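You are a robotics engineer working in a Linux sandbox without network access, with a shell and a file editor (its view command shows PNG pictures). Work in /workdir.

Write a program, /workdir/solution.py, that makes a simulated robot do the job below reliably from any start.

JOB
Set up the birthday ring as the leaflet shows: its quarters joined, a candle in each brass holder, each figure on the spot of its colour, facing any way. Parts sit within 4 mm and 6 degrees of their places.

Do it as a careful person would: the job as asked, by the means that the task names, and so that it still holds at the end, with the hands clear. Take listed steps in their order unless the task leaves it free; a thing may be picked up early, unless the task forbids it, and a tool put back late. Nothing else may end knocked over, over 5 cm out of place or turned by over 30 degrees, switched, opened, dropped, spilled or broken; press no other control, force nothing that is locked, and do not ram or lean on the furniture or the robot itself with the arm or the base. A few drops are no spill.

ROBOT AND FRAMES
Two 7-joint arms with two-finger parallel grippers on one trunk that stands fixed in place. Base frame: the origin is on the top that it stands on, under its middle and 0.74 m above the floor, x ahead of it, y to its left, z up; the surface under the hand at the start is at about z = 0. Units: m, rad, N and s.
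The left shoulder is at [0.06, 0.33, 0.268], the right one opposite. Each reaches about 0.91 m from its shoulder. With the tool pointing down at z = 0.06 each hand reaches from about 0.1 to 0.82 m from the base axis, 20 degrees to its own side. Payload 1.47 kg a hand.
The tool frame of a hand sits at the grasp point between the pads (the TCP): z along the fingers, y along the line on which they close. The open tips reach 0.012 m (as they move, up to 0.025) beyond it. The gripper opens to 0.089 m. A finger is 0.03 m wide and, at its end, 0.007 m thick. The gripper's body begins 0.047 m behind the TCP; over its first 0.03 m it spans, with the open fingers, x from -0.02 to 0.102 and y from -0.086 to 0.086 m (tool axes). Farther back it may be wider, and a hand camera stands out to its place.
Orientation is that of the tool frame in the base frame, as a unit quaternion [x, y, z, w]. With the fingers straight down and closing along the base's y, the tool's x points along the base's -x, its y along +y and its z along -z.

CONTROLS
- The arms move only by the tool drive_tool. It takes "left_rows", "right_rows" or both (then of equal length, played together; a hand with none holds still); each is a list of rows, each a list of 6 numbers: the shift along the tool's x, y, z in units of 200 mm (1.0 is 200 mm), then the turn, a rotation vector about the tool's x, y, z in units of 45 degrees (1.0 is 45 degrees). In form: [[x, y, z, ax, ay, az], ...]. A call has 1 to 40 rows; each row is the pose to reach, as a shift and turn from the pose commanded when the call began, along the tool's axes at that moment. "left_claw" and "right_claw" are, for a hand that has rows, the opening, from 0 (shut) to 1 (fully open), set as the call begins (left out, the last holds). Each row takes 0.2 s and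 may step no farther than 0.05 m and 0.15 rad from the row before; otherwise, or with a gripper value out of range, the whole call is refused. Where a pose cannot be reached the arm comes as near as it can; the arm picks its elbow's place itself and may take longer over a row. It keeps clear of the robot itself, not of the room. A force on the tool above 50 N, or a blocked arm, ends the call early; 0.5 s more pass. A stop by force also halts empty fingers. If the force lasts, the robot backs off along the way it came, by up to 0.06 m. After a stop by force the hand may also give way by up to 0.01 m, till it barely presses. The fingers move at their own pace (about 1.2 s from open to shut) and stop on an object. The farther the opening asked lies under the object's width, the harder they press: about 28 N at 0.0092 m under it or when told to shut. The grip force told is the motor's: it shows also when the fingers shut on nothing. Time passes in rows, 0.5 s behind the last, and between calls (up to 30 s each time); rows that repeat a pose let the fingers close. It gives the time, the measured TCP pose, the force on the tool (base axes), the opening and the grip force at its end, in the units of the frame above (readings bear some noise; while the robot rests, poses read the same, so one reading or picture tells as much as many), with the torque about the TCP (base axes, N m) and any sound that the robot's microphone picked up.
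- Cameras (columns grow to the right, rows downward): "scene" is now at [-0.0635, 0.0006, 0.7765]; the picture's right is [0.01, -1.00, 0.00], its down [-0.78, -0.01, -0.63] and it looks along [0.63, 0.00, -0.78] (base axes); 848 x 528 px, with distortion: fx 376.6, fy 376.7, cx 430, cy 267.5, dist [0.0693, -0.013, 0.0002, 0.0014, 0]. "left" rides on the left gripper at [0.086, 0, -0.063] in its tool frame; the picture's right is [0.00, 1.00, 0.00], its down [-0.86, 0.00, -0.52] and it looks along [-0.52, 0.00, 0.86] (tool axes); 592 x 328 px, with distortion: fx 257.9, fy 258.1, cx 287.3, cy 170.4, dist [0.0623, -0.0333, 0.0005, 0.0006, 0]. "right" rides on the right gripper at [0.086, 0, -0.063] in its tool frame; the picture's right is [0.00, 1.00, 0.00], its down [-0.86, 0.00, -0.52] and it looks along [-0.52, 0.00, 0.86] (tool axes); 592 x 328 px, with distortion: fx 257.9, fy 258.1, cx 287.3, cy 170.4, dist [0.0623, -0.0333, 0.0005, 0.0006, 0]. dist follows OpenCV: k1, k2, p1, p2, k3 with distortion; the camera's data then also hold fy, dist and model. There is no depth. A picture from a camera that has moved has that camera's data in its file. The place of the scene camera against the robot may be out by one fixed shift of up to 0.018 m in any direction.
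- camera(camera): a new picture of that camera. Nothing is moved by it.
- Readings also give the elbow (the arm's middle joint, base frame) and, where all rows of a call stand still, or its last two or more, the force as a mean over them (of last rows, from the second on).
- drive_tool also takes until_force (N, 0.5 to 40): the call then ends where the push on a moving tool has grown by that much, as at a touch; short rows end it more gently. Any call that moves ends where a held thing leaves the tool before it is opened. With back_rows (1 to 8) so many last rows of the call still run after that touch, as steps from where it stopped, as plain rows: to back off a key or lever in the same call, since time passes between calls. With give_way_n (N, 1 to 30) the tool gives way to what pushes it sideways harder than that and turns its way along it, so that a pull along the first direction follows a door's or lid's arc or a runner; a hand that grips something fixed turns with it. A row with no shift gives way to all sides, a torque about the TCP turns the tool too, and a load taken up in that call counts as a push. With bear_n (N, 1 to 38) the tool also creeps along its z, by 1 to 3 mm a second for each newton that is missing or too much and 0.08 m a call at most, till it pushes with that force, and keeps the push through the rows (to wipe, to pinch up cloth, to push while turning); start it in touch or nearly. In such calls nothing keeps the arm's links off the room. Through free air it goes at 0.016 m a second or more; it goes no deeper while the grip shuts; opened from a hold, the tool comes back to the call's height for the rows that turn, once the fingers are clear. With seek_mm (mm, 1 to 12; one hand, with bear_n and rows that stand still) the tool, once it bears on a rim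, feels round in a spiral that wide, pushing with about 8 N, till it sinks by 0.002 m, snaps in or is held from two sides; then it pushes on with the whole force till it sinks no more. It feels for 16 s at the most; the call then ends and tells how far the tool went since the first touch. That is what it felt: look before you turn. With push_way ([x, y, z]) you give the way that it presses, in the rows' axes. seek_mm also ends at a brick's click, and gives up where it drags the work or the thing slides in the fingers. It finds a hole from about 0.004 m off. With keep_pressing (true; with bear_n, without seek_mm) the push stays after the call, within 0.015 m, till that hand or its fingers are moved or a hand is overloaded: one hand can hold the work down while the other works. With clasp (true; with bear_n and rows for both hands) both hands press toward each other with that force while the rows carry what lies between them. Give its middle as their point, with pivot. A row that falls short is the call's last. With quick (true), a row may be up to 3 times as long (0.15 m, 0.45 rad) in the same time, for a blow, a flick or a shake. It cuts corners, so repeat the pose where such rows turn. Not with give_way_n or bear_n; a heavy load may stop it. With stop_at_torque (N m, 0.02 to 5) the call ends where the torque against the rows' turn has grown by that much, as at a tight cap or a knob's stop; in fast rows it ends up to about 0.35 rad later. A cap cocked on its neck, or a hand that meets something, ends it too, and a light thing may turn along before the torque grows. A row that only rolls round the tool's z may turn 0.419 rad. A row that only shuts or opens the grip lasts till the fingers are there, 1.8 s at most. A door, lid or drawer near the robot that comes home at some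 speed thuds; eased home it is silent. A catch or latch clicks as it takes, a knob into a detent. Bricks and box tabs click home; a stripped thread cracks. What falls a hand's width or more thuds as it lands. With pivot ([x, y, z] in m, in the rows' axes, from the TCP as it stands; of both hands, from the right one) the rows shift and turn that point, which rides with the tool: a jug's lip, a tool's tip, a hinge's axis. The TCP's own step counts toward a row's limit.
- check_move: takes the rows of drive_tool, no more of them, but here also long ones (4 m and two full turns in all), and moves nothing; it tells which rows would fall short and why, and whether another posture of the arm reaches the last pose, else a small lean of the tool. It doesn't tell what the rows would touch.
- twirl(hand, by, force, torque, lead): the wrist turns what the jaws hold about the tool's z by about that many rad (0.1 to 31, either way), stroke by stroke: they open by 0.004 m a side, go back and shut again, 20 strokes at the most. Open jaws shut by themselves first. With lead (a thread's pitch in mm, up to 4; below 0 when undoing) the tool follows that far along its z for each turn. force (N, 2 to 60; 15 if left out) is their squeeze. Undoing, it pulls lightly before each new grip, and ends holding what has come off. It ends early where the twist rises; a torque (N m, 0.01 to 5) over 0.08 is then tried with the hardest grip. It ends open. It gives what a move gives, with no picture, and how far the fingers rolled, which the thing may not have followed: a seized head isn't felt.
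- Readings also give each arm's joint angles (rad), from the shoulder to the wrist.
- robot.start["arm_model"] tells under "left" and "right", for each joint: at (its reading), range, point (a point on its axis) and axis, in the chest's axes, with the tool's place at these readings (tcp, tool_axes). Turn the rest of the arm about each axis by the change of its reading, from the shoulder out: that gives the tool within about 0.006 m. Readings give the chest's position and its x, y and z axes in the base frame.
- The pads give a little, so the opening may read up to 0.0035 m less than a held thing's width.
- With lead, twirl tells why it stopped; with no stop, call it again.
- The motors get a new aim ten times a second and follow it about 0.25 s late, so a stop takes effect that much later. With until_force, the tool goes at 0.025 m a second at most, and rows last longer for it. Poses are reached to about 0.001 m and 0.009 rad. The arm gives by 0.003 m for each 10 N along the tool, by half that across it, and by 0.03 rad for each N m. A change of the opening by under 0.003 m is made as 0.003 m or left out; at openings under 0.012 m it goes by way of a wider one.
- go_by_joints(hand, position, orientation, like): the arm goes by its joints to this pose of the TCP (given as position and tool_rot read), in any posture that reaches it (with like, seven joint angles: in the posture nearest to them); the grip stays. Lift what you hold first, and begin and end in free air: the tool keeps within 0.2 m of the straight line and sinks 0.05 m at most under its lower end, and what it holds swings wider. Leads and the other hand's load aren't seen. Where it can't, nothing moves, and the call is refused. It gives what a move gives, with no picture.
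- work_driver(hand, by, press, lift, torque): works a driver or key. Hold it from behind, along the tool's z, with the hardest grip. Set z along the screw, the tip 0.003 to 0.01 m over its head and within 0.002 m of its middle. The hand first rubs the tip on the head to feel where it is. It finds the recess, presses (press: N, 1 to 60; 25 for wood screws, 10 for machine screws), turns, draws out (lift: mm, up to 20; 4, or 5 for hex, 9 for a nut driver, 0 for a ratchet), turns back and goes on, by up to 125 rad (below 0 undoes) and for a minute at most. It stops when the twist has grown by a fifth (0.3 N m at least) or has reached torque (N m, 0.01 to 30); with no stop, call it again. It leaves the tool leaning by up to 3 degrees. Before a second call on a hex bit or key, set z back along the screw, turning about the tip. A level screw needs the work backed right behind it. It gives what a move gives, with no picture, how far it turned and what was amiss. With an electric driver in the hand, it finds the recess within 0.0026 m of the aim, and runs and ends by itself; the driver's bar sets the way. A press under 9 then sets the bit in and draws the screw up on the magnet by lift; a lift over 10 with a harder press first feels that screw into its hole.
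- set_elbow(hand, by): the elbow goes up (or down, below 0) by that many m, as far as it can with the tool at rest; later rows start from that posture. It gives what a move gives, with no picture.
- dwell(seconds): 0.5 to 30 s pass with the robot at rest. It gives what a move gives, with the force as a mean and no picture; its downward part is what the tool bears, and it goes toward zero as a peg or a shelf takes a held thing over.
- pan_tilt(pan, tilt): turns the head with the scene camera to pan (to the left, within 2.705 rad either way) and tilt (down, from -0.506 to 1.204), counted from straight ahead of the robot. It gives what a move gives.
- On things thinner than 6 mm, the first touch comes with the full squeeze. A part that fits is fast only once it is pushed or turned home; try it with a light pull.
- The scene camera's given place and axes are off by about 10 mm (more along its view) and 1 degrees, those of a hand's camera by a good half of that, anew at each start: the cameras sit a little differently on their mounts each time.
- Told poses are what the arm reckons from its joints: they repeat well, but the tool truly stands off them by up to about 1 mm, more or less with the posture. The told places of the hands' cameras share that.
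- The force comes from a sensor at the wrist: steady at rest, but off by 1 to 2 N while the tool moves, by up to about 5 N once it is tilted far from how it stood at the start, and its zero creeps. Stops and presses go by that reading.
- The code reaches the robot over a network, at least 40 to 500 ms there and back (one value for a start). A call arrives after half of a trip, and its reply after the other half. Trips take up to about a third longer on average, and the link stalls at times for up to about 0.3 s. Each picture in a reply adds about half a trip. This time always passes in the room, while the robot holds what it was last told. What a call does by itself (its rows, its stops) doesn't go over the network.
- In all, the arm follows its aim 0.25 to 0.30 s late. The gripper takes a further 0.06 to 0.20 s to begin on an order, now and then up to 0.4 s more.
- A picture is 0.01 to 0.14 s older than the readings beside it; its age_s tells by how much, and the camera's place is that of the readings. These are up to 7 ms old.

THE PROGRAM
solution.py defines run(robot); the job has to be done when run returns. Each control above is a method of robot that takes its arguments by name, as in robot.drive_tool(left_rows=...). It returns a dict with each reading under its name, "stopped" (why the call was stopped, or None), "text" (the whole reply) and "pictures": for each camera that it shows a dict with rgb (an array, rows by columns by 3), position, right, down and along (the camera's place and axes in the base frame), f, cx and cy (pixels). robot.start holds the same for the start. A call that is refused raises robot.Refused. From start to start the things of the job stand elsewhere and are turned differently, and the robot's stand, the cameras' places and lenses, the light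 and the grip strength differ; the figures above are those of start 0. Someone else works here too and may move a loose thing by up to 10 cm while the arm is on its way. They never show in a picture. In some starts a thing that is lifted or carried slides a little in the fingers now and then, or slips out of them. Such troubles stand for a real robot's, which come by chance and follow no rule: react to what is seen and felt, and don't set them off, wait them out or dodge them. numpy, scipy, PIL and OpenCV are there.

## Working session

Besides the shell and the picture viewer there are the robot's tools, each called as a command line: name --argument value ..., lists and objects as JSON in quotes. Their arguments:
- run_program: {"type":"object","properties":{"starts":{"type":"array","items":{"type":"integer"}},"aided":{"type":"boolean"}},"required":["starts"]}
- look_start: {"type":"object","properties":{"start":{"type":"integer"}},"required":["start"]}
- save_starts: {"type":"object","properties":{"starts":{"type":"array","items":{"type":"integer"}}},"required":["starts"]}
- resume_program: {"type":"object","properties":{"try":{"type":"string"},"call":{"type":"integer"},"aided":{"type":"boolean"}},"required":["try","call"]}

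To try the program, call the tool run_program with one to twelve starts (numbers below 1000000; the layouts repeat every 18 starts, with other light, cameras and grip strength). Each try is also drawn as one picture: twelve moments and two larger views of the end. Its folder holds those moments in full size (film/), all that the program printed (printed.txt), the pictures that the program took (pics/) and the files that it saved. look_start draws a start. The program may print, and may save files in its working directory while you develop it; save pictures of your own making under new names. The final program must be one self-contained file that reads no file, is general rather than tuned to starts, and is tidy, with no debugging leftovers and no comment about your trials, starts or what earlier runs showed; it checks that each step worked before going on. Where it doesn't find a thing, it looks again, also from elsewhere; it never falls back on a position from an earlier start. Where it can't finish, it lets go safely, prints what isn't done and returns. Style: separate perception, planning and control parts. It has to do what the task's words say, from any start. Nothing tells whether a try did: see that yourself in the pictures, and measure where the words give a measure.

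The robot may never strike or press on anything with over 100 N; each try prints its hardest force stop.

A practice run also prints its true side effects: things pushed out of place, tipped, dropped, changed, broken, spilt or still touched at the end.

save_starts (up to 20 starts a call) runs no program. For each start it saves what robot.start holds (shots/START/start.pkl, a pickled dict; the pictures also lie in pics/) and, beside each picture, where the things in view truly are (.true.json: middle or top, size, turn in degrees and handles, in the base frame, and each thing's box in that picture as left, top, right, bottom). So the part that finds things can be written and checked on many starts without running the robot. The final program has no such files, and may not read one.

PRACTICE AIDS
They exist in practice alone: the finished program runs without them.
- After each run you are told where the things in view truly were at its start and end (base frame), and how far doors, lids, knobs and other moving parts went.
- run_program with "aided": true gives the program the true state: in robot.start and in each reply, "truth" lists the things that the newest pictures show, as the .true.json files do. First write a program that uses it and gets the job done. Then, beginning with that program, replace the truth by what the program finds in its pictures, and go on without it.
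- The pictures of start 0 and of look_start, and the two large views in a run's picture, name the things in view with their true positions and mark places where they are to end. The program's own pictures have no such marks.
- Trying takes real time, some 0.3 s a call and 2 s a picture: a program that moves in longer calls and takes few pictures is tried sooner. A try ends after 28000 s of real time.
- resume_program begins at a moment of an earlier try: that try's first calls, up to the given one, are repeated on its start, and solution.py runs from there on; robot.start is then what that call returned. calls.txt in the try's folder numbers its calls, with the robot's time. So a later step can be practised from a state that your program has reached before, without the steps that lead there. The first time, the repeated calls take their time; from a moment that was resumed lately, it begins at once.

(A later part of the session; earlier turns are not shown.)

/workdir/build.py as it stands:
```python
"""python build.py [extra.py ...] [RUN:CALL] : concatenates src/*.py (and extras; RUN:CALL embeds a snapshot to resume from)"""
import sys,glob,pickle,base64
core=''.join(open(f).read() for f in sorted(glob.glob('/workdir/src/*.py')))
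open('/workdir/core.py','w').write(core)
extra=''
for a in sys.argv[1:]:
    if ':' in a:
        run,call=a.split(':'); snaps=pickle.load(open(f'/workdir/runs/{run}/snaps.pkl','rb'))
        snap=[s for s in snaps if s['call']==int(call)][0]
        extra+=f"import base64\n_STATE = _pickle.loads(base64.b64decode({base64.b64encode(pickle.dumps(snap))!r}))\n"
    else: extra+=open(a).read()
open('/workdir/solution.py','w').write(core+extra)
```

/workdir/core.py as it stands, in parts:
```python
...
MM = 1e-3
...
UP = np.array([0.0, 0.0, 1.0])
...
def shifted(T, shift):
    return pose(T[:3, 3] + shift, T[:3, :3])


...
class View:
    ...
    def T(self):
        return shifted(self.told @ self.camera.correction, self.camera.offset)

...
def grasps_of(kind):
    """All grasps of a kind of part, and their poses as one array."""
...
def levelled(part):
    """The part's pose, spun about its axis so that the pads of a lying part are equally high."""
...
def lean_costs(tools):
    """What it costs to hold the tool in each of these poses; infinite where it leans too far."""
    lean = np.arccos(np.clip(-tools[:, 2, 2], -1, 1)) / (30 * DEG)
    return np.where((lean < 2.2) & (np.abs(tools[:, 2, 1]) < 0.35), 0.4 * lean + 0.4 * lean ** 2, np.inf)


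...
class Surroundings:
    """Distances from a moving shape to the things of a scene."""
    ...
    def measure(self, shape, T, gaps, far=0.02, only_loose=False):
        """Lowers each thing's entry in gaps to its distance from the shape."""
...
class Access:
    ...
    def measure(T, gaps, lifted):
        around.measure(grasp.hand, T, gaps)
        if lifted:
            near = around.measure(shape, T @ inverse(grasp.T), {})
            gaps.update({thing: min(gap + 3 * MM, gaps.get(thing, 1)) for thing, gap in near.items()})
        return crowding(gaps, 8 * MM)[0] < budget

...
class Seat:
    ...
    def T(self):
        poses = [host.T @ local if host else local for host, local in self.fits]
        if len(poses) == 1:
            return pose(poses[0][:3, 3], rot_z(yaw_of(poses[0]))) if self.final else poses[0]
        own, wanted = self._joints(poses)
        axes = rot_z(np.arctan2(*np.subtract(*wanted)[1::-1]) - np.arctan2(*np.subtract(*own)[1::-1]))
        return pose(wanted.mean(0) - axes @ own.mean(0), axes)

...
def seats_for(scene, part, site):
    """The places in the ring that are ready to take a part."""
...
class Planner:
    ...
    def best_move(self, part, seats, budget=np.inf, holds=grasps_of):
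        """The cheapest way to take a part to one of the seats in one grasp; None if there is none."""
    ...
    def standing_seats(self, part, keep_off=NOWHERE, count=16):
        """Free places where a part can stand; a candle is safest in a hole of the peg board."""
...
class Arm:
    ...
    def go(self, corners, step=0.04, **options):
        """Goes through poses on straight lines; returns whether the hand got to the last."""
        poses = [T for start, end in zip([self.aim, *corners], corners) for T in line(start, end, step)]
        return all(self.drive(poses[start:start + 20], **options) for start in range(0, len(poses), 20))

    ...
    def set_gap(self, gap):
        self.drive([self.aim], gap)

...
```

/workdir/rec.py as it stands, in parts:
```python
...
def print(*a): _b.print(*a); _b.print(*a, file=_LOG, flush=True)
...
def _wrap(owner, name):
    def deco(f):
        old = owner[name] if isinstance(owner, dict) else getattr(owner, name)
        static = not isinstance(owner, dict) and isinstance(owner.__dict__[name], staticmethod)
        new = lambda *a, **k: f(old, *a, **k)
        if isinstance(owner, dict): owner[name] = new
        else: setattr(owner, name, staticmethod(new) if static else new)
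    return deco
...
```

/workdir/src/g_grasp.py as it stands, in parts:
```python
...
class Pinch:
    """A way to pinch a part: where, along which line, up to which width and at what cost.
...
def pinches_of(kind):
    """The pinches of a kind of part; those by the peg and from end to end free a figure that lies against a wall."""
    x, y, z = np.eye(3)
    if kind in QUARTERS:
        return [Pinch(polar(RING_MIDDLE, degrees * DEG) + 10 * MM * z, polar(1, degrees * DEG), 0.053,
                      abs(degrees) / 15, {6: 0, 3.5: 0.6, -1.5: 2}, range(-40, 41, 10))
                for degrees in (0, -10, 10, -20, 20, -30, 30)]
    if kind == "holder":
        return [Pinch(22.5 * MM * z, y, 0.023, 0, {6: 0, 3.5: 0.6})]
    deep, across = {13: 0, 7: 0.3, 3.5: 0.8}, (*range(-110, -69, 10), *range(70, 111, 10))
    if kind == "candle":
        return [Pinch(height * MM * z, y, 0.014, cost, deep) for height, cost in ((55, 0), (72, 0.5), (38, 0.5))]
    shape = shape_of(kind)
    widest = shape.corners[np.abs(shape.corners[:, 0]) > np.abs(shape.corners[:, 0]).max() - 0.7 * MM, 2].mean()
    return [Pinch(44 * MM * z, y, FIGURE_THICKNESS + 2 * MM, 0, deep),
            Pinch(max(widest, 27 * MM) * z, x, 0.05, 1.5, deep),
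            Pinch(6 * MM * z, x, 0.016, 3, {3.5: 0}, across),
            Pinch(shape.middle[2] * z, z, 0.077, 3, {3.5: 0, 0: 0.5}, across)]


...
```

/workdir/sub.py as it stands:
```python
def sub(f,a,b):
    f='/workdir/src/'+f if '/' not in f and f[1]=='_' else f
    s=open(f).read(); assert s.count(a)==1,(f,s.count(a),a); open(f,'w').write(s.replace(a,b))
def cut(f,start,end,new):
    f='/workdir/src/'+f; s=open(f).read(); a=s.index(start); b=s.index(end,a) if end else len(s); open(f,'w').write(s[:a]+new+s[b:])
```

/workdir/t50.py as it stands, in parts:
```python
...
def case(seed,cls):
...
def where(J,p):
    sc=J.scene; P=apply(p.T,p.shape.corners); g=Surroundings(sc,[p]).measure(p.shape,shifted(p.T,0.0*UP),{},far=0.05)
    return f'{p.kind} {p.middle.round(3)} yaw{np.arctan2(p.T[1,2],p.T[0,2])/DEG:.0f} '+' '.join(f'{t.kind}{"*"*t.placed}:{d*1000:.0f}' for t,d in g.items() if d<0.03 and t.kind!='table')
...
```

```bash
cd /workdir && cat t_plan.py | head -60; cat > t52.py <<'E'
from t50 import *
for seed in (101,104,102):
    run,J,p=case(seed,'candle'); print(where(J,p), p.T.round(3), p.upright)
    pl=J.planner; gs,local=grasps_of('candle'); tools=levelled(p)@local
    lc=lean_costs(tools); low=tools[:, 2, 3] + 0.023 * tools[:, 2, 2] - 0.0135 * np.abs(tools[:, 2, 0])
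    print(len(gs), np.isfinite(lc).sum(), (np.isfinite(lc)&(low>1e-3)).sum())
    st=pl.standing_seats(p); print(len(st),[round(s.cost,1) for s in st])
    print(pl.best_move(p,st), seats_for(J.scene,p,pl.site) and pl.best_move(p,seats_for(J.scene,p,pl.site)))
    around=Surroundings(J.scene,[p])
    for i in np.flatnonzero(np.isfinite(lc))[::12]:
        g=around.measure(gs[i].hand,tools[i],{}); print(i,gs[i].cost,round(lc[i],1),low[i].round(4),{t.kind:round(d*1000,1) for t,d in g.items() if d<0.015})
    break
E
python t52.py
```

```text
from dv import *
class FakeArm:
    def __init__(s,side,st):
        s.side=side; s.kinematics=Kinematics(st['arm_model'][side],st['chest position']); s.parked=True
        s.aim=PARKING[side]
def desc(m):
    def d(T): az,le=azimuth_and_lean(T); return f'{T[:3,3].round(3)} az{az/DEG:.0f} lean{np.linalg.norm(le)/DEG:.0f}'
    return f'{m.part.kind:10s} {m.arm.side[0]} c{m.cost:.1f} (g{m.grasp.cost:.1f} p{m.pick.cost:.1f} r{m.release.cost:.1f}) w{m.grasp.width*1000:.0f} {d(m.pick.way[0])} -> {d(m.release.way[0])} {"FINAL" if m.seat.final else "tilt%.0f"%(tilt_of(m.seat.T)/DEG)+"H"*bool(m.seat.depth)} {[b.kind for b in m.blockers] or ""}'+' out'+str(((m.pick.way[-1]-m.pick.way[0])[:3,3]*1000).round())*int(np.linalg.norm(m.pick.way[-1][:2,3]-m.pick.way[0][:2,3])>0.01)+''.join(f' {n}-roll{x.posture[2]:.2f}' for n,x in (('pick',m.pick),('put',m.release)) if abs(x.posture[2])>0.5)
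def fake_job(s,sc=None):
    st=pickle.load(open(f'shots/{s}/start.pkl','rb')); J=Job.__new__(Job); J.scene=sc or gt_scene(s); J.arms=[FakeArm(h,st) for h in('left','right')]
    J.planner=Planner(J.scene,J.arms); J.tries=dict.fromkeys(J.scene.parts,0); J.redone=dict.fromkeys(J.scene.parts,0); J.find_lost=lambda:None; J.missing=set()
    return J
ROUTES=[]
def step(J,verbose=False,say=print):
    sc=J.scene; t=time.time(); m=J.choose_move()
    if not m: return None
    a=m.arm; J.tries[m.part]+=1
    A=Surroundings(sc); r0=True
    for b in J.arms:
        if b is not a and not b.parked: r0=find_route(A,b.kinematics,b.joints,A.posture(b.kinematics,PARKING[b.side]),[(b.hand,np.eye(4))])
    if a.parked: a.joints=A.posture(a.kinematics,PARKING[a.side]); a.hand=m.grasp.hand
    t1=time.time(); r1=find_route(A,a.kinematics,a.joints,m.pick.posture,[(a.hand,np.eye(4))])
    r2=find_route(Surroundings(sc,[m.part]),a.kinematics,m.pick.posture,m.release.posture,[(m.grasp.hand,np.eye(4)),(m.part.shape,inverse(m.grasp.T))])
    a.joints,a.hand=m.release.posture,m.grasp.hand; ROUTES.extend([r1 and len(r1),r2 and len(r2)])
    if verbose or m.cost>5.5 or not (r0 and r1 and r2) or time.time()-t>8: say('  ',desc(m),r0 and '',r1 and len(r1),r2 and len(r2),f'{t1-t:.1f}+{time.time()-t1:.1f}s')
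    m.part.T=m.release.way[0]@inverse(m.grasp.T)
    for b in J.arms:
        b.parked=b is not a
        if b.parked: b.aim=PARKING[b.side]
    a.aim=m.release.way[-1] if a.kinematics.posture(m.release.way[-1]) is not None else a.aim
    J.take_stock()
    return m
def simulate(s,verbose=False):
    J=fake_job(s); t0=time.time(); J.take_stock(); P=J.planner; print('== start',s,'site',P.site[:2,3],round(yaw_of(P.site)/DEG)); n=0
    while n<45 and step(J,verbose): n+=1
    print('   moves',n,'STUCK '*any(not p.placed for p in J.scene.parts),[p.kind for p in J.scene.parts if not p.placed] or '',f'{time.time()-t0:.0f}s',{k:ROUTES.count(k) for k in set(ROUTES)},ROUTES.clear() or '',flush=True)
    return J
if __name__=='__main__':
    for s in map(int,[a for a in sys.argv[1:] if a!='v']): simulate(s,'v' in sys.argv)
candle [0.451 0.342 0.026] yaw133 peg board:0 [[ 0.732  0.    -0.681  0.481]
 [ 0.681  0.     0.732  0.309]
 [ 0.    -1.     0.     0.026]
 [ 0.     0.     0.     1.   ]] False
19920 2085 2075
32 [np.float64(0.2), np.float64(0.2), np.float64(0.2), np.float64(0.2), np.float64(0.2), np.float64(0.3), np.float64(0.3), np.float64(0.3), np.float64(0.3), np.float64(0.4), np.float64(0.4), np.float64(0.4), np.float64(0.5), np.float64(0.7), np.float64(0.9), np.float64(1.0), np.float64(3.5), np.float64(3.5), np.float64(3.6), np.float64(3.6), np.float64(3.6), np.float64(3.6), np.float64(3.6), np.float64(3.6), np.float64(3.6), np.float64(3.6), np.float64(3.7), np.float64(3.7), np.float64(3.7), np.float64(3.7), np.float64(3.7), np.float64(3.7)]
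None None
11 0.0 2.5 0.0095 {'table': np.float64(-24.9), 'peg board': np.float64(-9.9)}
107 0.8999999999999999 2.5 0.0041 {'table': np.float64(-30.4), 'peg board': np.float64(-9.8)}
203 1.4 2.5 0.0225 {'table': np.float64(-12.0), 'peg board': np.float64(-9.2)}
299 0.3 1.9 0.013 {'table': np.float64(-1.1), 'peg board': np.float64(-9.9)}
395 1.4 1.9 0.0078 {'table': np.float64(-6.3), 'peg board': np.float64(-9.9)}
491 0.6 1.4 0.0158 {'table': np.float64(9.7), 'peg board': np.float64(-10.0)}
587 0.8 1.4 0.0166 {'table': np.float64(10.5), 'peg board': np.float64(-9.5)}
683 0.6 0.9 0.0056 {'table': np.float64(-0.7), 'peg board': np.float64(-9.8)}
779 0.8999999999999999 0.9 0.0202 {'table': np.float64(14.0), 'peg board': np.float64(-6.0)}
875 0.0 0.6 0.0117 {'table': np.float64(5.2), 'peg board': np.float64(-9.7)}
971 0.8999999999999999 0.6 0.0138 {'table': np.float64(7.4), 'peg board': np.float64(-9.9)}
1067 1.4 0.6 0.0236 {'peg board': np.float64(-2.8)}
1163 0.3 0.4 0.0191 {'table': np.float64(12.6), 'peg board': np.float64(-7.4)}
1259 1.4 0.4 0.0207 {'table': np.float64(14.2), 'peg board': np.float64(-5.8)}
1355 0.6 0.3 0.0155 {'table': np.float64(8.9), 'peg board': np.float64(-9.2)}
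1451 0.8 0.3 0.0247 {'peg board': np.float64(-1.9)}
1547 0.6 0.4 0.0151 {'table': np.float64(8.5), 'peg board': np.float64(-9.9)}
1643 0.8999999999999999 0.4 0.0174 {'table': np.float64(10.9), 'peg board': np.float64(-9.1)}
1739 0.0 0.6 0.0117 {'table': np.float64(5.2), 'peg board': np.float64(-9.7)}
1835 0.8999999999999999 0.6 0.0204 {'table': np.float64(14.0), 'peg board': np.float64(-6.0)}
1931 1.4 0.6 0.017 {'table': np.float64(10.6), 'counter': np.float64(14.7), 'peg board': np.float64(-9.4)}
2027 0.3 0.9 0.0154 {'table': np.float64(9.1), 'counter': np.float64(4.9), 'peg board': np.float64(-9.8)}
2123 1.4 0.9 0.0232 {'counter': np.float64(11.4), 'peg board': np.float64(-3.1)}
2219 0.6 1.4 0.0034 {'table': np.float64(-2.7), 'counter': np.float64(-12.3), 'peg board': np.float64(-10.0)}
2315 0.8 1.4 0.0166 {'table': np.float64(10.5), 'counter': np.float64(-11.6), 'peg board': np.float64(-9.5)}
2411 0.6 1.9 0.0167 {'table': np.float64(10.6), 'counter': np.float64(-12.3), 'peg board': np.float64(-9.4)}
2507 0.8999999999999999 1.9 0.0056 {'table': np.float64(-0.5), 'counter': np.float64(-22.2), 'peg board': np.float64(-9.8)}
2603 0.0 2.5 0.0095 {'table': np.float64(3.2), 'counter': np.float64(-39.0), 'peg board': np.float64(-9.7)}
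2699 0.8999999999999999 2.5 0.0208 {'table': np.float64(14.5), 'counter': np.float64(-33.2), 'peg board': np.float64(-5.5)}
2795 1.4 2.5 0.0058 {'table': np.float64(-0.5), 'counter': np.float64(-45.9), 'peg board': np.float64(-9.9)}
3960 0.3 2.4 0.012 {'table': np.float64(-19.5), 'counter': np.float64(-46.8), 'peg board': np.float64(-9.7)}
4056 1.4 2.4 0.005 {'table': np.float64(-26.4), 'counter': np.float64(-53.8), 'peg board': np.float64(-10.0)}
4152 0.6 1.8 0.0164 {'table': np.float64(6.0), 'counter': np.float64(-22.7), 'peg board': np.float64(-5.1)}
4248 0.8 1.8 0.0148 {'table': np.float64(4.5), 'counter': np.float64(-30.9), 'peg board': np.float64(-6.7)}
4344 0.6 1.2 0.0026 {'table': np.float64(1.1), 'counter': np.float64(-19.9), 'peg board': np.float64(-9.8)}
4440 0.8999999999999999 1.2 0.02 {'counter': np.float64(-12.4), 'peg board': np.float64(-1.4)}
4536 0.0 0.8 0.0098 {'table': np.float64(8.2), 'counter': np.float64(-12.3), 'peg board': np.float64(-8.9)}
4632 0.8999999999999999 0.8 0.01 {'table': np.float64(8.3), 'counter': np.float64(-17.6), 'peg board': np.float64(-9.1)}
4728 1.4 0.8 0.0231 {'counter': np.float64(-10.7), 'peg board': np.float64(1.3)}
4824 0.3 0.4 0.0168 {'table': np.float64(15.0), 'counter': np.float64(-5.3), 'peg board': np.float64(-5.0)}
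4920 1.4 0.4 0.0167 {'table': np.float64(14.8), 'counter': np.float64(-13.0), 'peg board': np.float64(-5.2)}
5016 0.6 0.2 0.0147 {'table': np.float64(12.7), 'counter': np.float64(11.9), 'peg board': np.float64(-7.2)}
5112 0.8 0.2 0.0223 {'counter': np.float64(3.4), 'peg board': np.float64(0.3)}
5208 0.6 0.0 0.0151 {'table': np.float64(13.2), 'counter': np.float64(7.9), 'peg board': np.float64(-6.8)}
5304 0.8999999999999999 0.0 0.0211 {'counter': np.float64(11.0), 'peg board': np.float64(-0.8)}
5400 0.0 0.2 0.0129 {'table': np.float64(11.0), 'counter': np.float64(12.6), 'peg board': np.float64(-9.0)}
5496 0.8999999999999999 0.2 0.0206 {'counter': np.float64(6.1), 'peg board': np.float64(-1.3)}
5592 1.4 0.2 0.0205 {'peg board': np.float64(-1.4)}
5688 0.3 0.4 0.0168 {'table': np.float64(15.0), 'peg board': np.float64(-5.0)}
5784 1.4 0.4 0.0235 {'peg board': np.float64(1.7)}
5880 0.6 0.8 0.0048 {'table': np.float64(3.2), 'peg board': np.float64(-9.9)}
5976 0.8 0.8 0.0181 {'peg board': np.float64(-3.6)}
6072 0.6 1.2 0.0154 {'table': np.float64(14.0), 'peg board': np.float64(-6.0)}
6168 0.8999999999999999 1.2 0.0072 {'table': np.float64(5.7), 'peg board': np.float64(-9.1)}
6264 0.0 1.8 0.0087 {'table': np.float64(7.2), 'peg board': np.float64(-7.7)}
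6360 0.8999999999999999 1.8 0.0202 {'peg board': np.float64(-1.3)}
6456 1.4 1.8 0.0072 {'table': np.float64(5.7), 'peg board': np.float64(-9.2)}
6552 0.3 2.4 0.012 {'table': np.float64(10.3), 'peg board': np.float64(-9.7)}
6648 1.4 2.4 0.0224 {'peg board': np.float64(0.7)}
6755 1.3 2.5 0.0141 {'table': np.float64(-20.3), 'peg board': np.float64(-9.8)}
6851 1.1 1.9 0.0167 {'table': np.float64(2.6), 'peg board': np.float64(-9.8)}
6947 1.3 1.9 0.0152 {'table': np.float64(1.1), 'peg board': np.float64(-9.9)}
7043 1.1 1.4 0.0034 {'table': np.float64(-2.7), 'peg board': np.float64(-10.0)}
7139 1.4 1.4 0.0203 {'table': np.float64(14.2), 'peg board': np.float64(-5.8)}
7235 0.5 0.9 0.0104 {'table': np.float64(4.1), 'peg board': np.float64(-9.8)}
7331 1.4 0.9 0.0106 {'table': np.float64(4.3), 'peg board': np.float64(-10.0)}
7427 1.9 0.9 0.0232 {'peg board': np.float64(-3.1)}
7523 0.8 0.6 0.0171 {'table': np.float64(10.7), 'peg board': np.float64(-9.3)}
7619 1.9 0.6 0.017 {'table': np.float64(10.6), 'peg board': np.float64(-9.4)}
7715 1.1 0.4 0.0151 {'table': np.float64(8.5), 'peg board': np.float64(-9.9)}
7811 1.3 0.4 0.0224 {'peg board': np.float64(-4.1)}
7907 1.1 0.3 0.0155 {'table': np.float64(8.9), 'peg board': np.float64(-9.2)}
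8003 1.4 0.3 0.0213 {'table': np.float64(14.7), 'peg board': np.float64(-5.3)}
8099 0.5 0.4 0.0134 {'table': np.float64(6.9), 'peg board': np.float64(-10.0)}
8195 1.4 0.4 0.0208 {'table': np.float64(14.3), 'peg board': np.float64(-5.7)}
8291 1.9 0.4 0.0207 {'table': np.float64(14.2), 'peg board': np.float64(-4.4)}
8387 0.8 0.6 0.0171 {'table': np.float64(10.7), 'counter': np.float64(10.0), 'peg board': np.float64(-9.3)}
8483 1.9 0.6 0.0236 {'peg board': np.float64(-2.8)}
8579 1.1 0.9 0.0056 {'table': np.float64(-0.7), 'counter': np.float64(-11.1), 'peg board': np.float64(-9.8)}
8675 1.3 0.9 0.0183 {'table': np.float64(12.1), 'counter': np.float64(-6.3), 'peg board': np.float64(-7.9)}
8771 1.1 1.4 0.0158 {'table': np.float64(9.7), 'counter': np.float64(-10.8), 'peg board': np.float64(-10.0)}
8867 1.4 1.4 0.0078 {'table': np.float64(1.7), 'counter': np.float64(-14.3), 'peg board': np.float64(-9.9)}
8963 0.5 1.9 0.0093 {'table': np.float64(3.2), 'counter': np.float64(-24.3), 'peg board': np.float64(-10.0)}
9059 1.4 1.9 0.0204 {'table': np.float64(14.3), 'counter': np.float64(-19.4), 'peg board': np.float64(-5.7)}
9155 1.9 1.9 0.0078 {'table': np.float64(1.7), 'counter': np.float64(-33.1), 'peg board': np.float64(-9.8)}
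9251 0.8 2.5 0.0124 {'table': np.float64(6.1), 'counter': np.float64(-45.5), 'peg board': np.float64(-10.0)}
9347 1.9 2.5 0.0225 {'counter': np.float64(-38.8), 'peg board': np.float64(-3.8)}
10512 1.1 2.4 0.0176 {'table': np.float64(-13.8), 'counter': np.float64(-46.2), 'peg board': np.float64(-4.1)}
10608 1.3 2.4 0.0137 {'table': np.float64(-17.7), 'counter': np.float64(-55.0), 'peg board': np.float64(-8.0)}
10704 1.1 1.8 0.0011 {'table': np.float64(-9.3), 'counter': np.float64(-43.9), 'peg board': np.float64(-9.8)}
10800 1.4 1.8 0.0202 {'table': np.float64(9.9), 'counter': np.float64(-32.7), 'peg board': np.float64(-1.3)}
10896 0.5 1.2 0.009 {'table': np.float64(7.5), 'counter': np.float64(-23.6), 'peg board': np.float64(-7.8)}
10992 1.4 1.2 0.0072 {'table': np.float64(5.7), 'counter': np.float64(-32.0), 'peg board': np.float64(-9.1)}
11088 1.9 1.2 0.0227 {'counter': np.float64(-22.4), 'peg board': np.float64(1.2)}
11184 0.8 0.8 0.015 {'table': np.float64(13.3), 'counter': np.float64(-23.7), 'peg board': np.float64(-6.6)}
11280 1.9 0.8 0.0131 {'table': np.float64(11.4), 'counter': np.float64(-31.4), 'peg board': np.float64(-7.0)}
11376 1.1 0.4 0.0146 {'table': np.float64(12.7), 'counter': np.float64(-9.3), 'peg board': np.float64(-7.3)}
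11472 1.3 0.4 0.0201 {'counter': np.float64(-18.6), 'peg board': np.float64(-1.7)}
11568 1.1 0.2 0.0112 {'table': np.float64(9.3), 'counter': np.float64(-15.1), 'peg board': np.float64(-9.3)}
11664 1.4 0.2 0.0206 {'counter': np.float64(-1.4), 'peg board': np.float64(-1.3)}
11760 0.5 0.0 0.0151 {'table': np.float64(13.2), 'counter': np.float64(3.4), 'peg board': np.float64(-6.8)}
11856 1.4 0.0 0.0211 {'counter': np.float64(-4.0), 'peg board': np.float64(-0.8)}
11952 1.9 0.0 0.0246 {'counter': np.float64(4.9), 'peg board': np.float64(2.6)}
12048 0.8 0.2 0.0188 {'counter': np.float64(0.9), 'peg board': np.float64(-3.1)}
12144 1.9 0.2 0.024 {'counter': np.float64(-5.9), 'peg board': np.float64(2.0)}
12240 1.1 0.4 0.0077 {'table': np.float64(5.9), 'peg board': np.float64(-9.5)}
12336 1.3 0.4 0.0201 {'peg board': np.float64(-1.7)}
12432 1.1 0.8 0.0148 {'table': np.float64(13.2), 'peg board': np.float64(-6.8)}
12528 1.4 0.8 0.01 {'table': np.float64(8.3), 'peg board': np.float64(-9.1)}
12624 0.5 1.2 0.009 {'table': np.float64(7.5), 'peg board': np.float64(-7.8)}
12720 1.4 1.2 0.02 {'peg board': np.float64(-1.4)}
12816 1.9 1.2 0.0099 {'table': np.float64(8.4), 'peg board': np.float64(-8.6)}
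12912 0.8 1.8 0.0126 {'table': np.float64(11.1), 'peg board': np.float64(-8.9)}
13008 1.9 1.8 0.0225 {'peg board': np.float64(0.9)}
13104 0.8 2.4 0.012 {'table': np.float64(10.3), 'peg board': np.float64(-9.7)}
13200 1.9 2.4 0.005 {'table': np.float64(3.3), 'peg board': np.float64(-10.0)}
13307 0.8 2.5 0.0124 {'table': np.float64(-22.0), 'peg board': np.float64(-10.0)}
13403 1.9 2.5 0.0058 {'table': np.float64(-28.7), 'peg board': np.float64(-9.9)}
13499 1.1 1.9 0.0167 {'table': np.float64(2.6), 'peg board': np.float64(-9.8)}
13595 1.3 1.9 0.0152 {'table': np.float64(1.1), 'peg board': np.float64(-9.9)}
13691 1.1 1.4 0.0034 {'table': np.float64(-2.7), 'peg board': np.float64(-10.0)}
13787 1.4 1.4 0.0203 {'table': np.float64(14.2), 'peg board': np.float64(-5.8)}
13883 0.5 0.9 0.0104 {'table': np.float64(4.1), 'peg board': np.float64(-9.8)}
13979 1.4 0.9 0.0106 {'table': np.float64(4.3), 'peg board': np.float64(-10.0)}
14075 1.9 0.9 0.0232 {'peg board': np.float64(-3.1)}
14171 0.8 0.6 0.0171 {'table': np.float64(10.7), 'peg board': np.float64(-9.3)}
14267 1.9 0.6 0.017 {'table': np.float64(10.6), 'peg board': np.float64(-9.4)}
14363 1.1 0.4 0.0151 {'table': np.float64(8.5), 'peg board': np.float64(-9.9)}
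14459 1.3 0.4 0.0224 {'peg board': np.float64(-4.1)}
14555 1.1 0.3 0.0155 {'table': np.float64(8.9), 'peg board': np.float64(-9.2)}
14651 1.4 0.3 0.0213 {'table': np.float64(14.7), 'peg board': np.float64(-5.3)}
14747 0.5 0.4 0.0134 {'table': np.float64(6.9), 'peg board': np.float64(-10.0)}
14843 1.4 0.4 0.0208 {'table': np.float64(14.3), 'peg board': np.float64(-5.7)}
14939 1.9 0.4 0.0207 {'table': np.float64(14.2), 'peg board': np.float64(-5.8)}
15035 0.8 0.6 0.0171 {'table': np.float64(10.7), 'peg board': np.float64(-9.3)}
15131 1.9 0.6 0.0236 {'peg board': np.float64(-2.8)}
15227 1.1 0.9 0.0056 {'table': np.float64(-0.7), 'counter': np.float64(11.5), 'peg board': np.float64(-9.8)}
15323 1.3 0.9 0.0183 {'table': np.float64(12.1), 'peg board': np.float64(-7.9)}
15419 1.1 1.4 0.0158 {'table': np.float64(9.7), 'counter': np.float64(2.5), 'peg board': np.float64(-10.0)}
15515 1.4 1.4 0.0078 {'table': np.float64(1.7), 'counter': np.float64(-10.7), 'peg board': np.float64(-9.9)}
15611 0.5 1.9 0.0093 {'table': np.float64(3.2), 'counter': np.float64(-12.0), 'peg board': np.float64(-10.0)}
15707 1.4 1.9 0.0204 {'table': np.float64(14.3), 'counter': np.float64(-12.0), 'peg board': np.float64(-5.7)}
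15803 1.9 1.9 0.0078 {'table': np.float64(1.7), 'counter': np.float64(-14.4), 'peg board': np.float64(-9.9)}
15899 0.8 2.5 0.0124 {'table': np.float64(6.1), 'counter': np.float64(-30.6), 'peg board': np.float64(-10.0)}
15995 1.9 2.5 0.0225 {'counter': np.float64(-26.6), 'peg board': np.float64(-3.8)}
17160 1.1 2.4 0.0176 {'table': np.float64(-13.8), 'counter': np.float64(-35.1), 'peg board': np.float64(-4.1)}
17256 1.3 2.4 0.0137 {'table': np.float64(-17.7), 'counter': np.float64(-41.5), 'peg board': np.float64(-8.0)}
17352 1.1 1.8 0.0011 {'table': np.float64(-9.3), 'counter': np.float64(-25.5), 'peg board': np.float64(-9.8)}
17448 1.4 1.8 0.0202 {'table': np.float64(9.9), 'counter': np.float64(-13.6), 'peg board': np.float64(-1.3)}
17544 0.5 1.2 0.009 {'table': np.float64(7.5), 'counter': np.float64(-12.4), 'peg board': np.float64(-7.8)}
17640 1.4 1.2 0.0072 {'table': np.float64(5.7), 'counter': np.float64(-12.0), 'peg board': np.float64(-9.1)}
17736 1.9 1.2 0.0227 {'counter': np.float64(-12.3), 'peg board': np.float64(1.2)}
17832 0.8 0.8 0.015 {'table': np.float64(13.3), 'counter': np.float64(-6.9), 'peg board': np.float64(-6.6)}
17928 1.9 0.8 0.0131 {'table': np.float64(11.4), 'counter': np.float64(-11.9), 'peg board': np.float64(-8.6)}
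18024 1.1 0.4 0.0146 {'table': np.float64(12.7), 'peg board': np.float64(-7.3)}
18120 1.3 0.4 0.0201 {'counter': np.float64(6.3), 'peg board': np.float64(-1.7)}
18216 1.1 0.2 0.0112 {'table': np.float64(9.3), 'counter': np.float64(9.9), 'peg board': np.float64(-9.3)}
18312 1.4 0.2 0.0206 {'peg board': np.float64(-1.3)}
18408 0.5 0.0 0.0151 {'table': np.float64(13.2), 'peg board': np.float64(-6.8)}
18504 1.4 0.0 0.0211 {'counter': np.float64(11.0), 'peg board': np.float64(-0.8)}
18600 1.9 0.0 0.0246 {'peg board': np.float64(2.7)}
18696 0.8 0.2 0.0188 {'peg board': np.float64(-3.1)}
18792 1.9 0.2 0.024 {'peg board': np.float64(2.1)}
18888 1.1 0.4 0.0077 {'table': np.float64(5.9), 'peg board': np.float64(-9.5)}
18984 1.3 0.4 0.0201 {'peg board': np.float64(-1.7)}
19080 1.1 0.8 0.0148 {'table': np.float64(13.2), 'peg board': np.float64(-6.8)}
19176 1.4 0.8 0.01 {'table': np.float64(8.3), 'peg board': np.float64(-9.1)}
19272 0.5 1.2 0.009 {'table': np.float64(7.5), 'peg board': np.float64(-7.8)}
19368 1.4 1.2 0.02 {'peg board': np.float64(-1.4)}
19464 1.9 1.2 0.0099 {'table': np.float64(8.4), 'peg board': np.float64(-8.6)}
19560 0.8 1.8 0.0126 {'table': np.float64(11.1), 'peg board': np.float64(-8.9)}
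19656 1.9 1.8 0.0225 {'peg board': np.float64(1.0)}
19752 1.1 2.4 0.0003 {'table': np.float64(-1.4), 'peg board': np.float64(-9.5)}
19848 1.3 2.4 0.0137 {'table': np.float64(12.0), 'peg board': np.float64(-8.0)}
```

```bash
cd /workdir && python - <<'E'
from sub import sub
sub('g_grasp.py','''        return [Pinch(height * MM * z, y, 0.014, cost, deep) for height, cost in ((55, 0), (72, 0.5), (38, 0.5))]''',
'''        return [Pinch(height * MM * z, y, 0.014, cost, {**deep, 1: 1.5})
                for height, cost in ((55, 0), (72, 0.5), (38, 0.5))]''')
E
python build.py && python t50.py 100 16 candle v | cut -c1-190; grep -n "def hand_shape" -A32 src/b_geom.py; grep -n "def fingertip_reach" -A6 src/b_geom.py
```

```text
     candle     l c19.9 (g0.6 p0.8 r0.0) w0 [0.5   0.055 0.032] az-76 lean0 -> [0.51  0.038 0.032] az-76 lean0 tilt90  out
     candle     l c18.5 (g0.6 p0.2 r0.0) w0 [0.509 0.044 0.032] az-76 lean0 -> [0.509 0.024 0.032] az-76 lean0 tilt90  out
     candle     l c13.1 (g1.9 p2.5 r0.1) w12 [0.502 0.049 0.027] az-76 lean0 -> [ 0.512 -0.012  0.027] az-45 lean0 tilt90  out
     candle     l c7.5 (g2.1 p0.9 r0.0) w12 [0.491 0.009 0.032] az-45 lean30 -> [0.436 0.355 0.064] az-120 lean60 tilt0H  out
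     candle     l c1.2 (g0.0 p0.3 r0.0) w12 [0.448 0.378 0.073] az-30 lean0 -> [ 0.386 -0.03   0.088] az-45 lean0 FINAL  out
100 122 ok 5 candle [0.488 0.103 0.006] yaw104 red*:0 star*:18 holder*:10 candle*:16 peg board:20 37s
     candle     l c10.7 (g1.3 p0.9 r0.1) w12 [0.456 0.337 0.048] az133 lean0 -> [ 0.475 -0.015  0.027] az-45 lean0 tilt90  out
     candle     r c7.0 (g2.1 p0.1 r0.0) w12 [ 0.489 -0.029  0.032] az135 lean30 -> [0.482 0.283 0.064] az-164 lean60 tilt0H  out
     candle     l c0.9 (g0.0 p0.0 r0.0) w12 [0.507 0.29  0.073] az1 lean0 -> [ 0.584 -0.072  0.088] az-44 lean0 FINAL  out
101 111 ok 3 candle [0.451 0.342 0.026] yaw133 peg board:0 9s
     candle     r c14.2 (g2.6 p1.3 r0.7) w12 [ 0.525 -0.035  0.032] az14 lean30 -> [ 0.53  -0.3    0.041] az-0 lean30 tilt90  out
     candle     r c7.1 (g2.1 p0.8 r0.0) w12 [ 0.558 -0.3    0.04 ] az-0 lean40 -> [0.58  0.237 0.069] az45 lean50 tilt0H  out
     candle     l c0.8 (g0.0 p0.0 r0.0) w12 [0.598 0.255 0.073] az-15 lean0 -> [ 0.489 -0.108  0.088] az-44 lean0 FINAL  out
102 114 ok 3 candle [ 0.535 -0.032  0.006] yaw14 blue*:1 green*:23 tree*:19 holder*:20 10s
     candle     r c7.6 (g2.6 p0.1 r0.1) w12 [0.376 0.167 0.031] az-14 lean40 -> [0.529 0.23  0.086] az-75 lean50 tilt0H  out
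     candle     l c0.8 (g0.0 p0.0 r0.0) w12 [0.522 0.253 0.073] az-15 lean0 -> [0.565 0.06  0.088] az-30 lean0 FINAL  out
103 117 ok 2 candle [0.409 0.159 0.006] yaw166 red*:5 star*:17 peg board:4 0s
     candle     l c9.0 (g2.6 p0.9 r1.1) w12 [0.426 0.302 0.052] az117 lean30 -> [0.597 0.372 0.047] az15 lean60 tilt0H  out
     candle     l c1.0 (g0.0 p0.2 r0.0) w12 [0.621 0.378 0.073] az0 lean0 -> [ 0.36  -0.029  0.088] az-45 lean0 FINAL  out
104 120 ok 2 candle [0.424 0.305 0.026] yaw117 peg board:0 12s
     candle     l c10.1 (g0.8 p0.9 r0.1) w12 [0.47  0.332 0.048] az-86 lean0 -> [ 0.487 -0.027  0.027] az-45 lean0 tilt90  out
     candle     r c7.0 (g2.1 p0.1 r0.0) w12 [ 0.489 -0.029  0.032] az135 lean30 -> [0.65  0.205 0.064] az-104 lean60 tilt0H  out
     candle     l c0.8 (g0.0 p0.0 r0.0) w12 [0.656 0.23  0.073] az-14 lean0 -> [ 0.434 -0.112  0.088] az-46 lean0 FINAL  out
105 111 ok 3 candle [0.469 0.342 0.026] yaw-86 candle:30 peg board:0 10s
     candle     l c7.1 (g2.1 p0.7 r0.1) w12 [0.527 0.299 0.051] az-63 lean40 -> [0.646 0.371 0.069] az15 lean50 tilt0H  out put-roll-0.89
     candle     l c1.0 (g0.0 p0.1 r0.0) w12 [0.67  0.377 0.073] az-0 lean0 -> [ 0.372 -0.049  0.088] az-45 lean0 FINAL  out
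106 117 ok 2 candle [0.519 0.315 0.026] yaw-63 peg board:0 0s
     candle     r c7.4 (g2.1 p0.7 r0.0) w12 [0.428 0.214 0.051] az39 lean40 -> [0.523 0.248 0.069] az-165 lean50 tilt0H  out
     candle     l c0.8 (g0.0 p0.0 r0.0) w12 [0.547 0.254 0.073] az-15 lean0 -> [ 0.38  -0.062  0.088] az-44 lean0 FINAL  out
107 109 ok 2 candle [0.442 0.225 0.026] yaw-141 peg board:0 1s
     candle     l c6.4 (g2.1 p0.1 r0.1) w12 [ 0.53  -0.023  0.031] az-54 lean40 -> [0.466 0.369 0.069] az-2 lean50 tilt0H  out pick-roll0.76
     candle     l c0.9 (g0.0 p0.1 r0.0) w12 [0.442 0.37  0.073] az13 lean0 -> [ 0.558 -0.094  0.088] az-45 lean0 FINAL  out
108 108 ok 2 candle [ 0.541 -0.038  0.006] yaw126 green*:0 boat*:23 holder*:8 0s
     candle     l c7.8 (g2.1 p1.3 r0.0) w12 [0.622 0.182 0.051] az75 lean40 -> [0.67  0.291 0.069] az-90 lean50 tilt0H  out
     candle     l c0.8 (g0.0 p0.0 r0.0) w12 [0.67  0.315 0.073] az-0 lean0 -> [ 0.523 -0.09   0.088] az-46 lean0 FINAL  out
109 117 ok 2 candle [0.627 0.199 0.026] yaw-105 peg board:0 1s
     candle     l c7.1 (g2.1 p0.8 r0.1) w12 [0.431 0.276 0.051] az25 lean40 -> [0.471 0.372 0.069] az-15 lean50 tilt0H  out
     candle     l c1.6 (g0.0 p0.8 r0.0) w12 [0.448 0.378 0.073] az0 lean0 -> [0.497 0.117 0.088] az-30 lean0 FINAL  out
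110 119 ok 2 candle [0.447 0.283 0.026] yaw-155 peg board:0 1s
     candle     l c7.0 (g2.1 p0.8 r0.0) w12 [0.494 0.253 0.051] az-30 lean40 -> [0.647 0.317 0.069] az-0 lean50 tilt0H  out
     candle     l c0.8 (g0.0 p0.0 r0.0) w12 [0.672 0.317 0.073] az-0 lean0 -> [ 0.489 -0.108  0.088] az-44 lean0 FINAL  out
111 114 ok 2 candle [0.479 0.261 0.026] yaw-30 candle:9 candle:21 peg board:0 1s
     candle     l c13.5 (g1.9 p1.9 r1.2) w12 [0.443 0.377 0.048] az-74 lean0 -> [0.628 0.112 0.027] az-45 lean0 tilt90  out
     candle     l c7.2 (g2.1 p0.6 r0.0) w12 [0.631 0.109 0.032] az-45 lean30 -> [0.653 0.234 0.064] az-106 lean60 tilt0H  out
     candle     l c0.8 (g0.0 p0.0 r0.0) w12 [0.66  0.258 0.073] az-1 lean0 -> [ 0.494 -0.111  0.088] az-44 lean0 FINAL  out
112 110 ok 3 candle [0.448 0.361 0.026] yaw106 candle:7 peg board:0 12s
     candle     l c6.9 (g2.1 p0.7 r0.0) w12 [0.451 0.326 0.051] az-3 lean40 -> [0.629 0.354 0.069] az1 lean50 tilt0H  out put-roll0.80
     candle     l c0.8 (g0.0 p0.0 r0.0) w12 [0.654 0.354 0.073] az1 lean0 -> [0.394 0.039 0.087] az-45 lean0 FINAL  out
113 111 ok 2 candle [0.434 0.327 0.026] yaw-3 candle:27 peg board:0 0s
     candle     l c7.0 (g2.1 p0.8 r0.0) w12 [0.446 0.199 0.051] az5 lean40 -> [0.596 0.317 0.069] az0 lean50 tilt0H  out
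     candle     l c0.8 (g0.0 p0.0 r0.0) w12 [0.621 0.317 0.073] az0 lean0 -> [ 0.38  -0.062  0.088] az-44 lean0 FINAL  out
114 109 ok 2 candle [0.429 0.197 0.026] yaw5 peg board:0 1s
     candle     l c10.1 (g0.8 p0.9 r0.1) w12 [0.68  0.35  0.048] az-32 lean0 -> [ 0.493 -0.007  0.027] az-135 lean0 tilt90  out[-51.  -0.  75.]
     candle     r c6.8 (g2.1 p0.1 r0.0) w12 [ 0.491 -0.009  0.032] az45 lean30 -> [0.663 0.229 0.064] az-105 lean60 tilt0H  out put-roll0.75
     candle     l c0.8 (g0.0 p0.0 r0.0) w12 [0.67  0.254 0.073] az0 lean0 -> [0.608 0.007 0.088] az-29 lean0 FINAL  out
115 119 ok 3 candle [0.672 0.356 0.026] yaw-32 peg board:0 8s
candle 0 of 16  104s
396:def hand_shape(gap_mm, fingers_only=False):
397-    """The gripper, its camera and the flange in the tool frame, at an opening in whole mm."""
398-    tip, half = fingertip_reach(gap_mm * MM) / MM, gap_mm / 2
399-    solids = []
400-    for side in (-1, 1):
401-        def slab(half_width, outline):
402-            return [(x, side * y, z) for x in (-half_width, half_width) for y, z in outline]
403-
404-        pad = [(half, tip - 39), (half + 7, tip - 39), (half, tip - 2), (half + 7, tip - 2)]
405-        solids += [slab(15.5, pad) + slab(13.5, [(half, tip), (half + 7, tip)]),
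406-                   slab(8.5, [(half + y, tip - z) for y in (7, 13.5) for z in (8, 42)]),
407-                   slab(15, [(half + 1, tip - 39), (half + 16, tip - 39), (half + 18, tip - 46),
408-                             (min(half + 20, 45), -50), (min(half + 2, 30), -50)])]
409-        if not fingers_only:
410-            elbow = min(half + 51, half * 0.75 + 55)
411-            solids.append(slab(10, [(half + 16, tip - 42), (half + 33, tip - 58), (half + 10, -50),
412-                                    (elbow, -37 - 0.013 * half ** 2), (elbow, -48 - 0.011 * half ** 2),
413-                                    (50, -62 - 0.55 * half)]))
414-    if not fingers_only:
415-        def section(back, front, half_width, z):
416-            return [(x, y * side, z) for side in (-1, 1) for x, y in (
417-                (back, half_width - 14), (back + 10, half_width),
418-                (front - 10, half_width), (front, half_width - 14))]
419-
420-        solids += [section(-22, 30, 47, -46) + section(-25, 33, 54, -56)
421-                   + section(-33, 36, 52, -105) + section(-39, 39, 45, -152),
422-                   box((-61, -25), (-18, 18), (-121, -81)),
423-                   [(x, y, z) for x, z in ((71, -78), (90, -99), (112, -86), (100, -64), (86, -66))
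424-                    for y in (-16, 16)],
425-                   [(x, y, z) for x, z in ((35, -127), (35, -112), (80, -82), (86, -94))
426-                    for y in (-7, 7)],
427-                   prism(circle(41, count=12), -200, -150), box((-12, 12), (-55, 55), (-177, -152))]
428-    return Shape([("black", corners) for corners in solids], 5 * MM)
390:def fingertip_reach(gap):
391-    """How far the fingertips lie beyond the TCP; the linkage swings them out as they close."""
392-    return 0.012 + 0.055 * (np.sqrt(1 - ((gap / 2 - 0.009) / 0.055) ** 2) - 0.764)
393-
394-
395-@lru_cache(maxsize=None)
396-def hand_shape(gap_mm, fingers_only=False):
```

```bash
cd /workdir && cat build.py; for d in runs/026_start*; do echo $d $(grep -h "MOVE" $d/log.txt | grep FINAL | awk '{print $1,$3}' | awk '!s[$2]++' | tr '\n' ' '); done
cat > x_slip.py <<'E'
_DROPPED={}
_rng=np.random.default_rng(_SEED if '_SEED' in globals() else 0)
@_wrap(Handler,'put')
def _(old,self,arm,seat,release):
    part=arm.load
    if seat.final and part not in _DROPPED and _WANTED(part):
        _DROPPED[part]=1; frac=(0,0.15,0,0.35)[(len(_DROPPED)-1)%4]
        arm.go([shifted(arm.aim,(release.way[-1]-arm.aim)[:3,3]*(frac,frac,0)+0.001*UP)])
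        _p('DROP',part.kind,_d(arm.T))
        arm.set_gap(arm.grasp.width+0.006); arm.set_gap(0)
    return old(self,arm,seat,release)
_WANTED=lambda part: part.kind=='candle'
E
```

```text
"""python build.py [extra.py ...] [RUN:CALL] : concatenates src/*.py (and extras; RUN:CALL embeds a snapshot to resume from)"""
import sys,glob,pickle,base64
core=''.join(open(f).read() for f in sorted(glob.glob('/workdir/src/*.py')))
open('/workdir/core.py','w').write(core)
extra=''
for a in sys.argv[1:]:
    if ':' in a:
        run,call=a.split(':'); snaps=pickle.load(open(f'/workdir/runs/{run}/snaps.pkl','rb'))
        snap=[s for s in snaps if s['call']==int(call)][0]
        extra+=f"import base64\n_STATE = _pickle.loads(base64.b64decode({base64.b64encode(pickle.dumps(snap))!r}))\n"
    else: extra+=open(a).read()
open('/workdir/solution.py','w').write(core+extra)
runs/026_start108 [61] blue [80] red [102] green [120] yellow [138] holder [212] star [231] boat [249] tree [287] lighthouse [312] house [330] four [348] heart [365] fish [383] candle
runs/026_start109 [141] blue [177] red [197] green [216] yellow [239] holder [312] star [331] boat [349] tree [366] lighthouse [384] house [402] four [420] heart [439] fish [458] candle
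runs/026_start110 [87] blue [106] red [128] green [146] yellow [164] holder [238] star [256] boat [274] tree [293] lighthouse [310] house [328] four [345] heart [362] fish [380] candle
runs/026_start111 [61] blue [80] red [101] green [121] yellow [139] holder [266] star [286] boat [303] tree [396] lighthouse [416] house [434] four [452] heart [470] fish [489] candle
runs/026_start113 [63] blue [102] red [124] green [143] yellow [162] holder [301] star [320] boat [337] tree [356] lighthouse [373] house [391] four [409] heart [427] fish [445] candle
runs/026_start114 [102] blue [121] red [145] green [176] yellow [194] holder [268] star [286] boat [306] tree [325] lighthouse [343] house [361] four [378] heart [395] fish [413] candle
runs/026_start117 [64] blue [83] red [124] green [147] yellow [166] holder [267] star [286] boat [303] tree [322] lighthouse [340] house [358] four [376] heart [393] fish [412] candle
runs/026_start119 [81] blue [101] red [123] green [143] yellow [177] holder [254] star [273] tree [291] lighthouse [308] boat [325] house [343] heart [360] fish [397] four [417] candle
runs/026_start120 [65] blue [84] red [104] green [127] yellow [150] holder [224] star [243] boat [260] tree [277] lighthouse [295] house [313] heart [330] fish [367] four [387] candle
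runs/026_start122 [62] blue [80] red [102] green [136] yellow [160] holder [237] star [256] boat [274] tree [292] lighthouse [310] house [328] four [345] heart [362] fish [380] candle
runs/026_start123 [93] blue [112] red [149] green [167] yellow [185] holder [262] star [280] boat [298] tree [317] lighthouse [335] house [353] four [372] heart [407] fish [427] candle
runs/026_start125 [62] blue [81] red [103] green [123] yellow [158] holder [235] star [254] boat [272] tree [291] lighthouse [312] house [330] four [348] heart [366] fish [384] candle
```

```bash
cd /workdir && python build.py rec.py x_slip.py 026_start108:383
```

```text
(no output)
```

resume_program --try "026_start108" --call 383

```text
start 108: the program ran to its end; ended at 1045 s after 214 calls; force stops 0; side effects: none; picture: runs/035_start108/film.png
truly, at the start (base frame, m): blue ring quarter middle [0.49, -0.002, 0.01], turned -138.0 degrees; green ring quarter middle [0.677, -0.265, 0.019], turned 94.0 degrees; yellow ring quarter middle [0.482, -0.277, 0.019], turned 94.0 degrees; red ring quarter middle [0.579, -0.271, 0.019], turned 94.0 degrees; brass candle holder middle [0.657, 0.177, 0.021], turned 88.0 degrees; beeswax candle middle [0.435, 0.185, 0.05], turned 88.0 degrees; brass candle holder middle [0.714, 0.277, 0.015], turned -156.0 degrees; beeswax candle middle [0.438, 0.247, 0.05], turned 88.0 degrees; brass candle holder middle [0.544, 0.416, 0.015], turned 75.0 degrees; beeswax candle middle [0.44, 0.309, 0.05], turned 88.0 degrees; brass candle holder middle [0.686, 0.417, 0.015], turned -70.0 degrees; beeswax candle middle [0.442, 0.371, 0.05], turned 88.0 degrees; wooden number four middle [0.512, 0.244, 0.042], turned 88.0 degrees; wooden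 sailing boat middle [0.711, 0.228, 0.036], turned 83.0 degrees; wooden fish middle [0.516, 0.368, 0.032], turned 88.0 degrees; wooden lighthouse middle [0.478, 0.415, 0.038], turned -149.0 degrees
truly, at the end (base frame, m): blue ring quarter middle [0.587, 0.051, 0.01], turned -59.0 degrees; green ring quarter middle [0.552, -0.083, 0.01], turned -150.0 degrees; yellow ring quarter middle [0.418, -0.047, 0.01], turned 120.0 degrees; red ring quarter middle [0.453, 0.086, 0.01], turned 30.0 degrees; brass candle holder middle [0.598, 0.057, 0.022], turned 130.0 degrees; beeswax candle middle [0.598, 0.057, 0.067], turned 86.0 degrees; brass candle holder middle [0.447, 0.097, 0.022], turned 154.0 degrees; beeswax candle middle [0.447, 0.097, 0.067], turned 29.0 degrees; brass candle holder middle [0.407, -0.053, 0.022], turned 113.0 degrees; beeswax candle middle [0.407, -0.053, 0.067], turned 36.0 degrees; brass candle holder middle [0.559, -0.093, 0.022], turned -127.0 degrees; beeswax candle middle [0.559, -0.093, 0.067], turned 51.0 degrees; wooden number four middle [0.448, -0.093, 0.043], turned 135.0 degrees; wooden sailing boat middle [0.599, -0.053, 0.043], turned 150.0 degrees; wooden fish middle [0.503, -0.108, 0.033], turned 135.0 degrees; wooden lighthouse middle [0.556, 0.097, 0.045], turned 30.0 degrees
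Trouble: the candle slipped out of the fingers.
Trouble: the candle slipped out of the fingers.
Trouble: the candle slipped out of the fingers.
Trouble: the candle slipped out of the fingers.
The birthday ring is set up.
598 calls, 55 pictures, 404s real, cpu 16s
```

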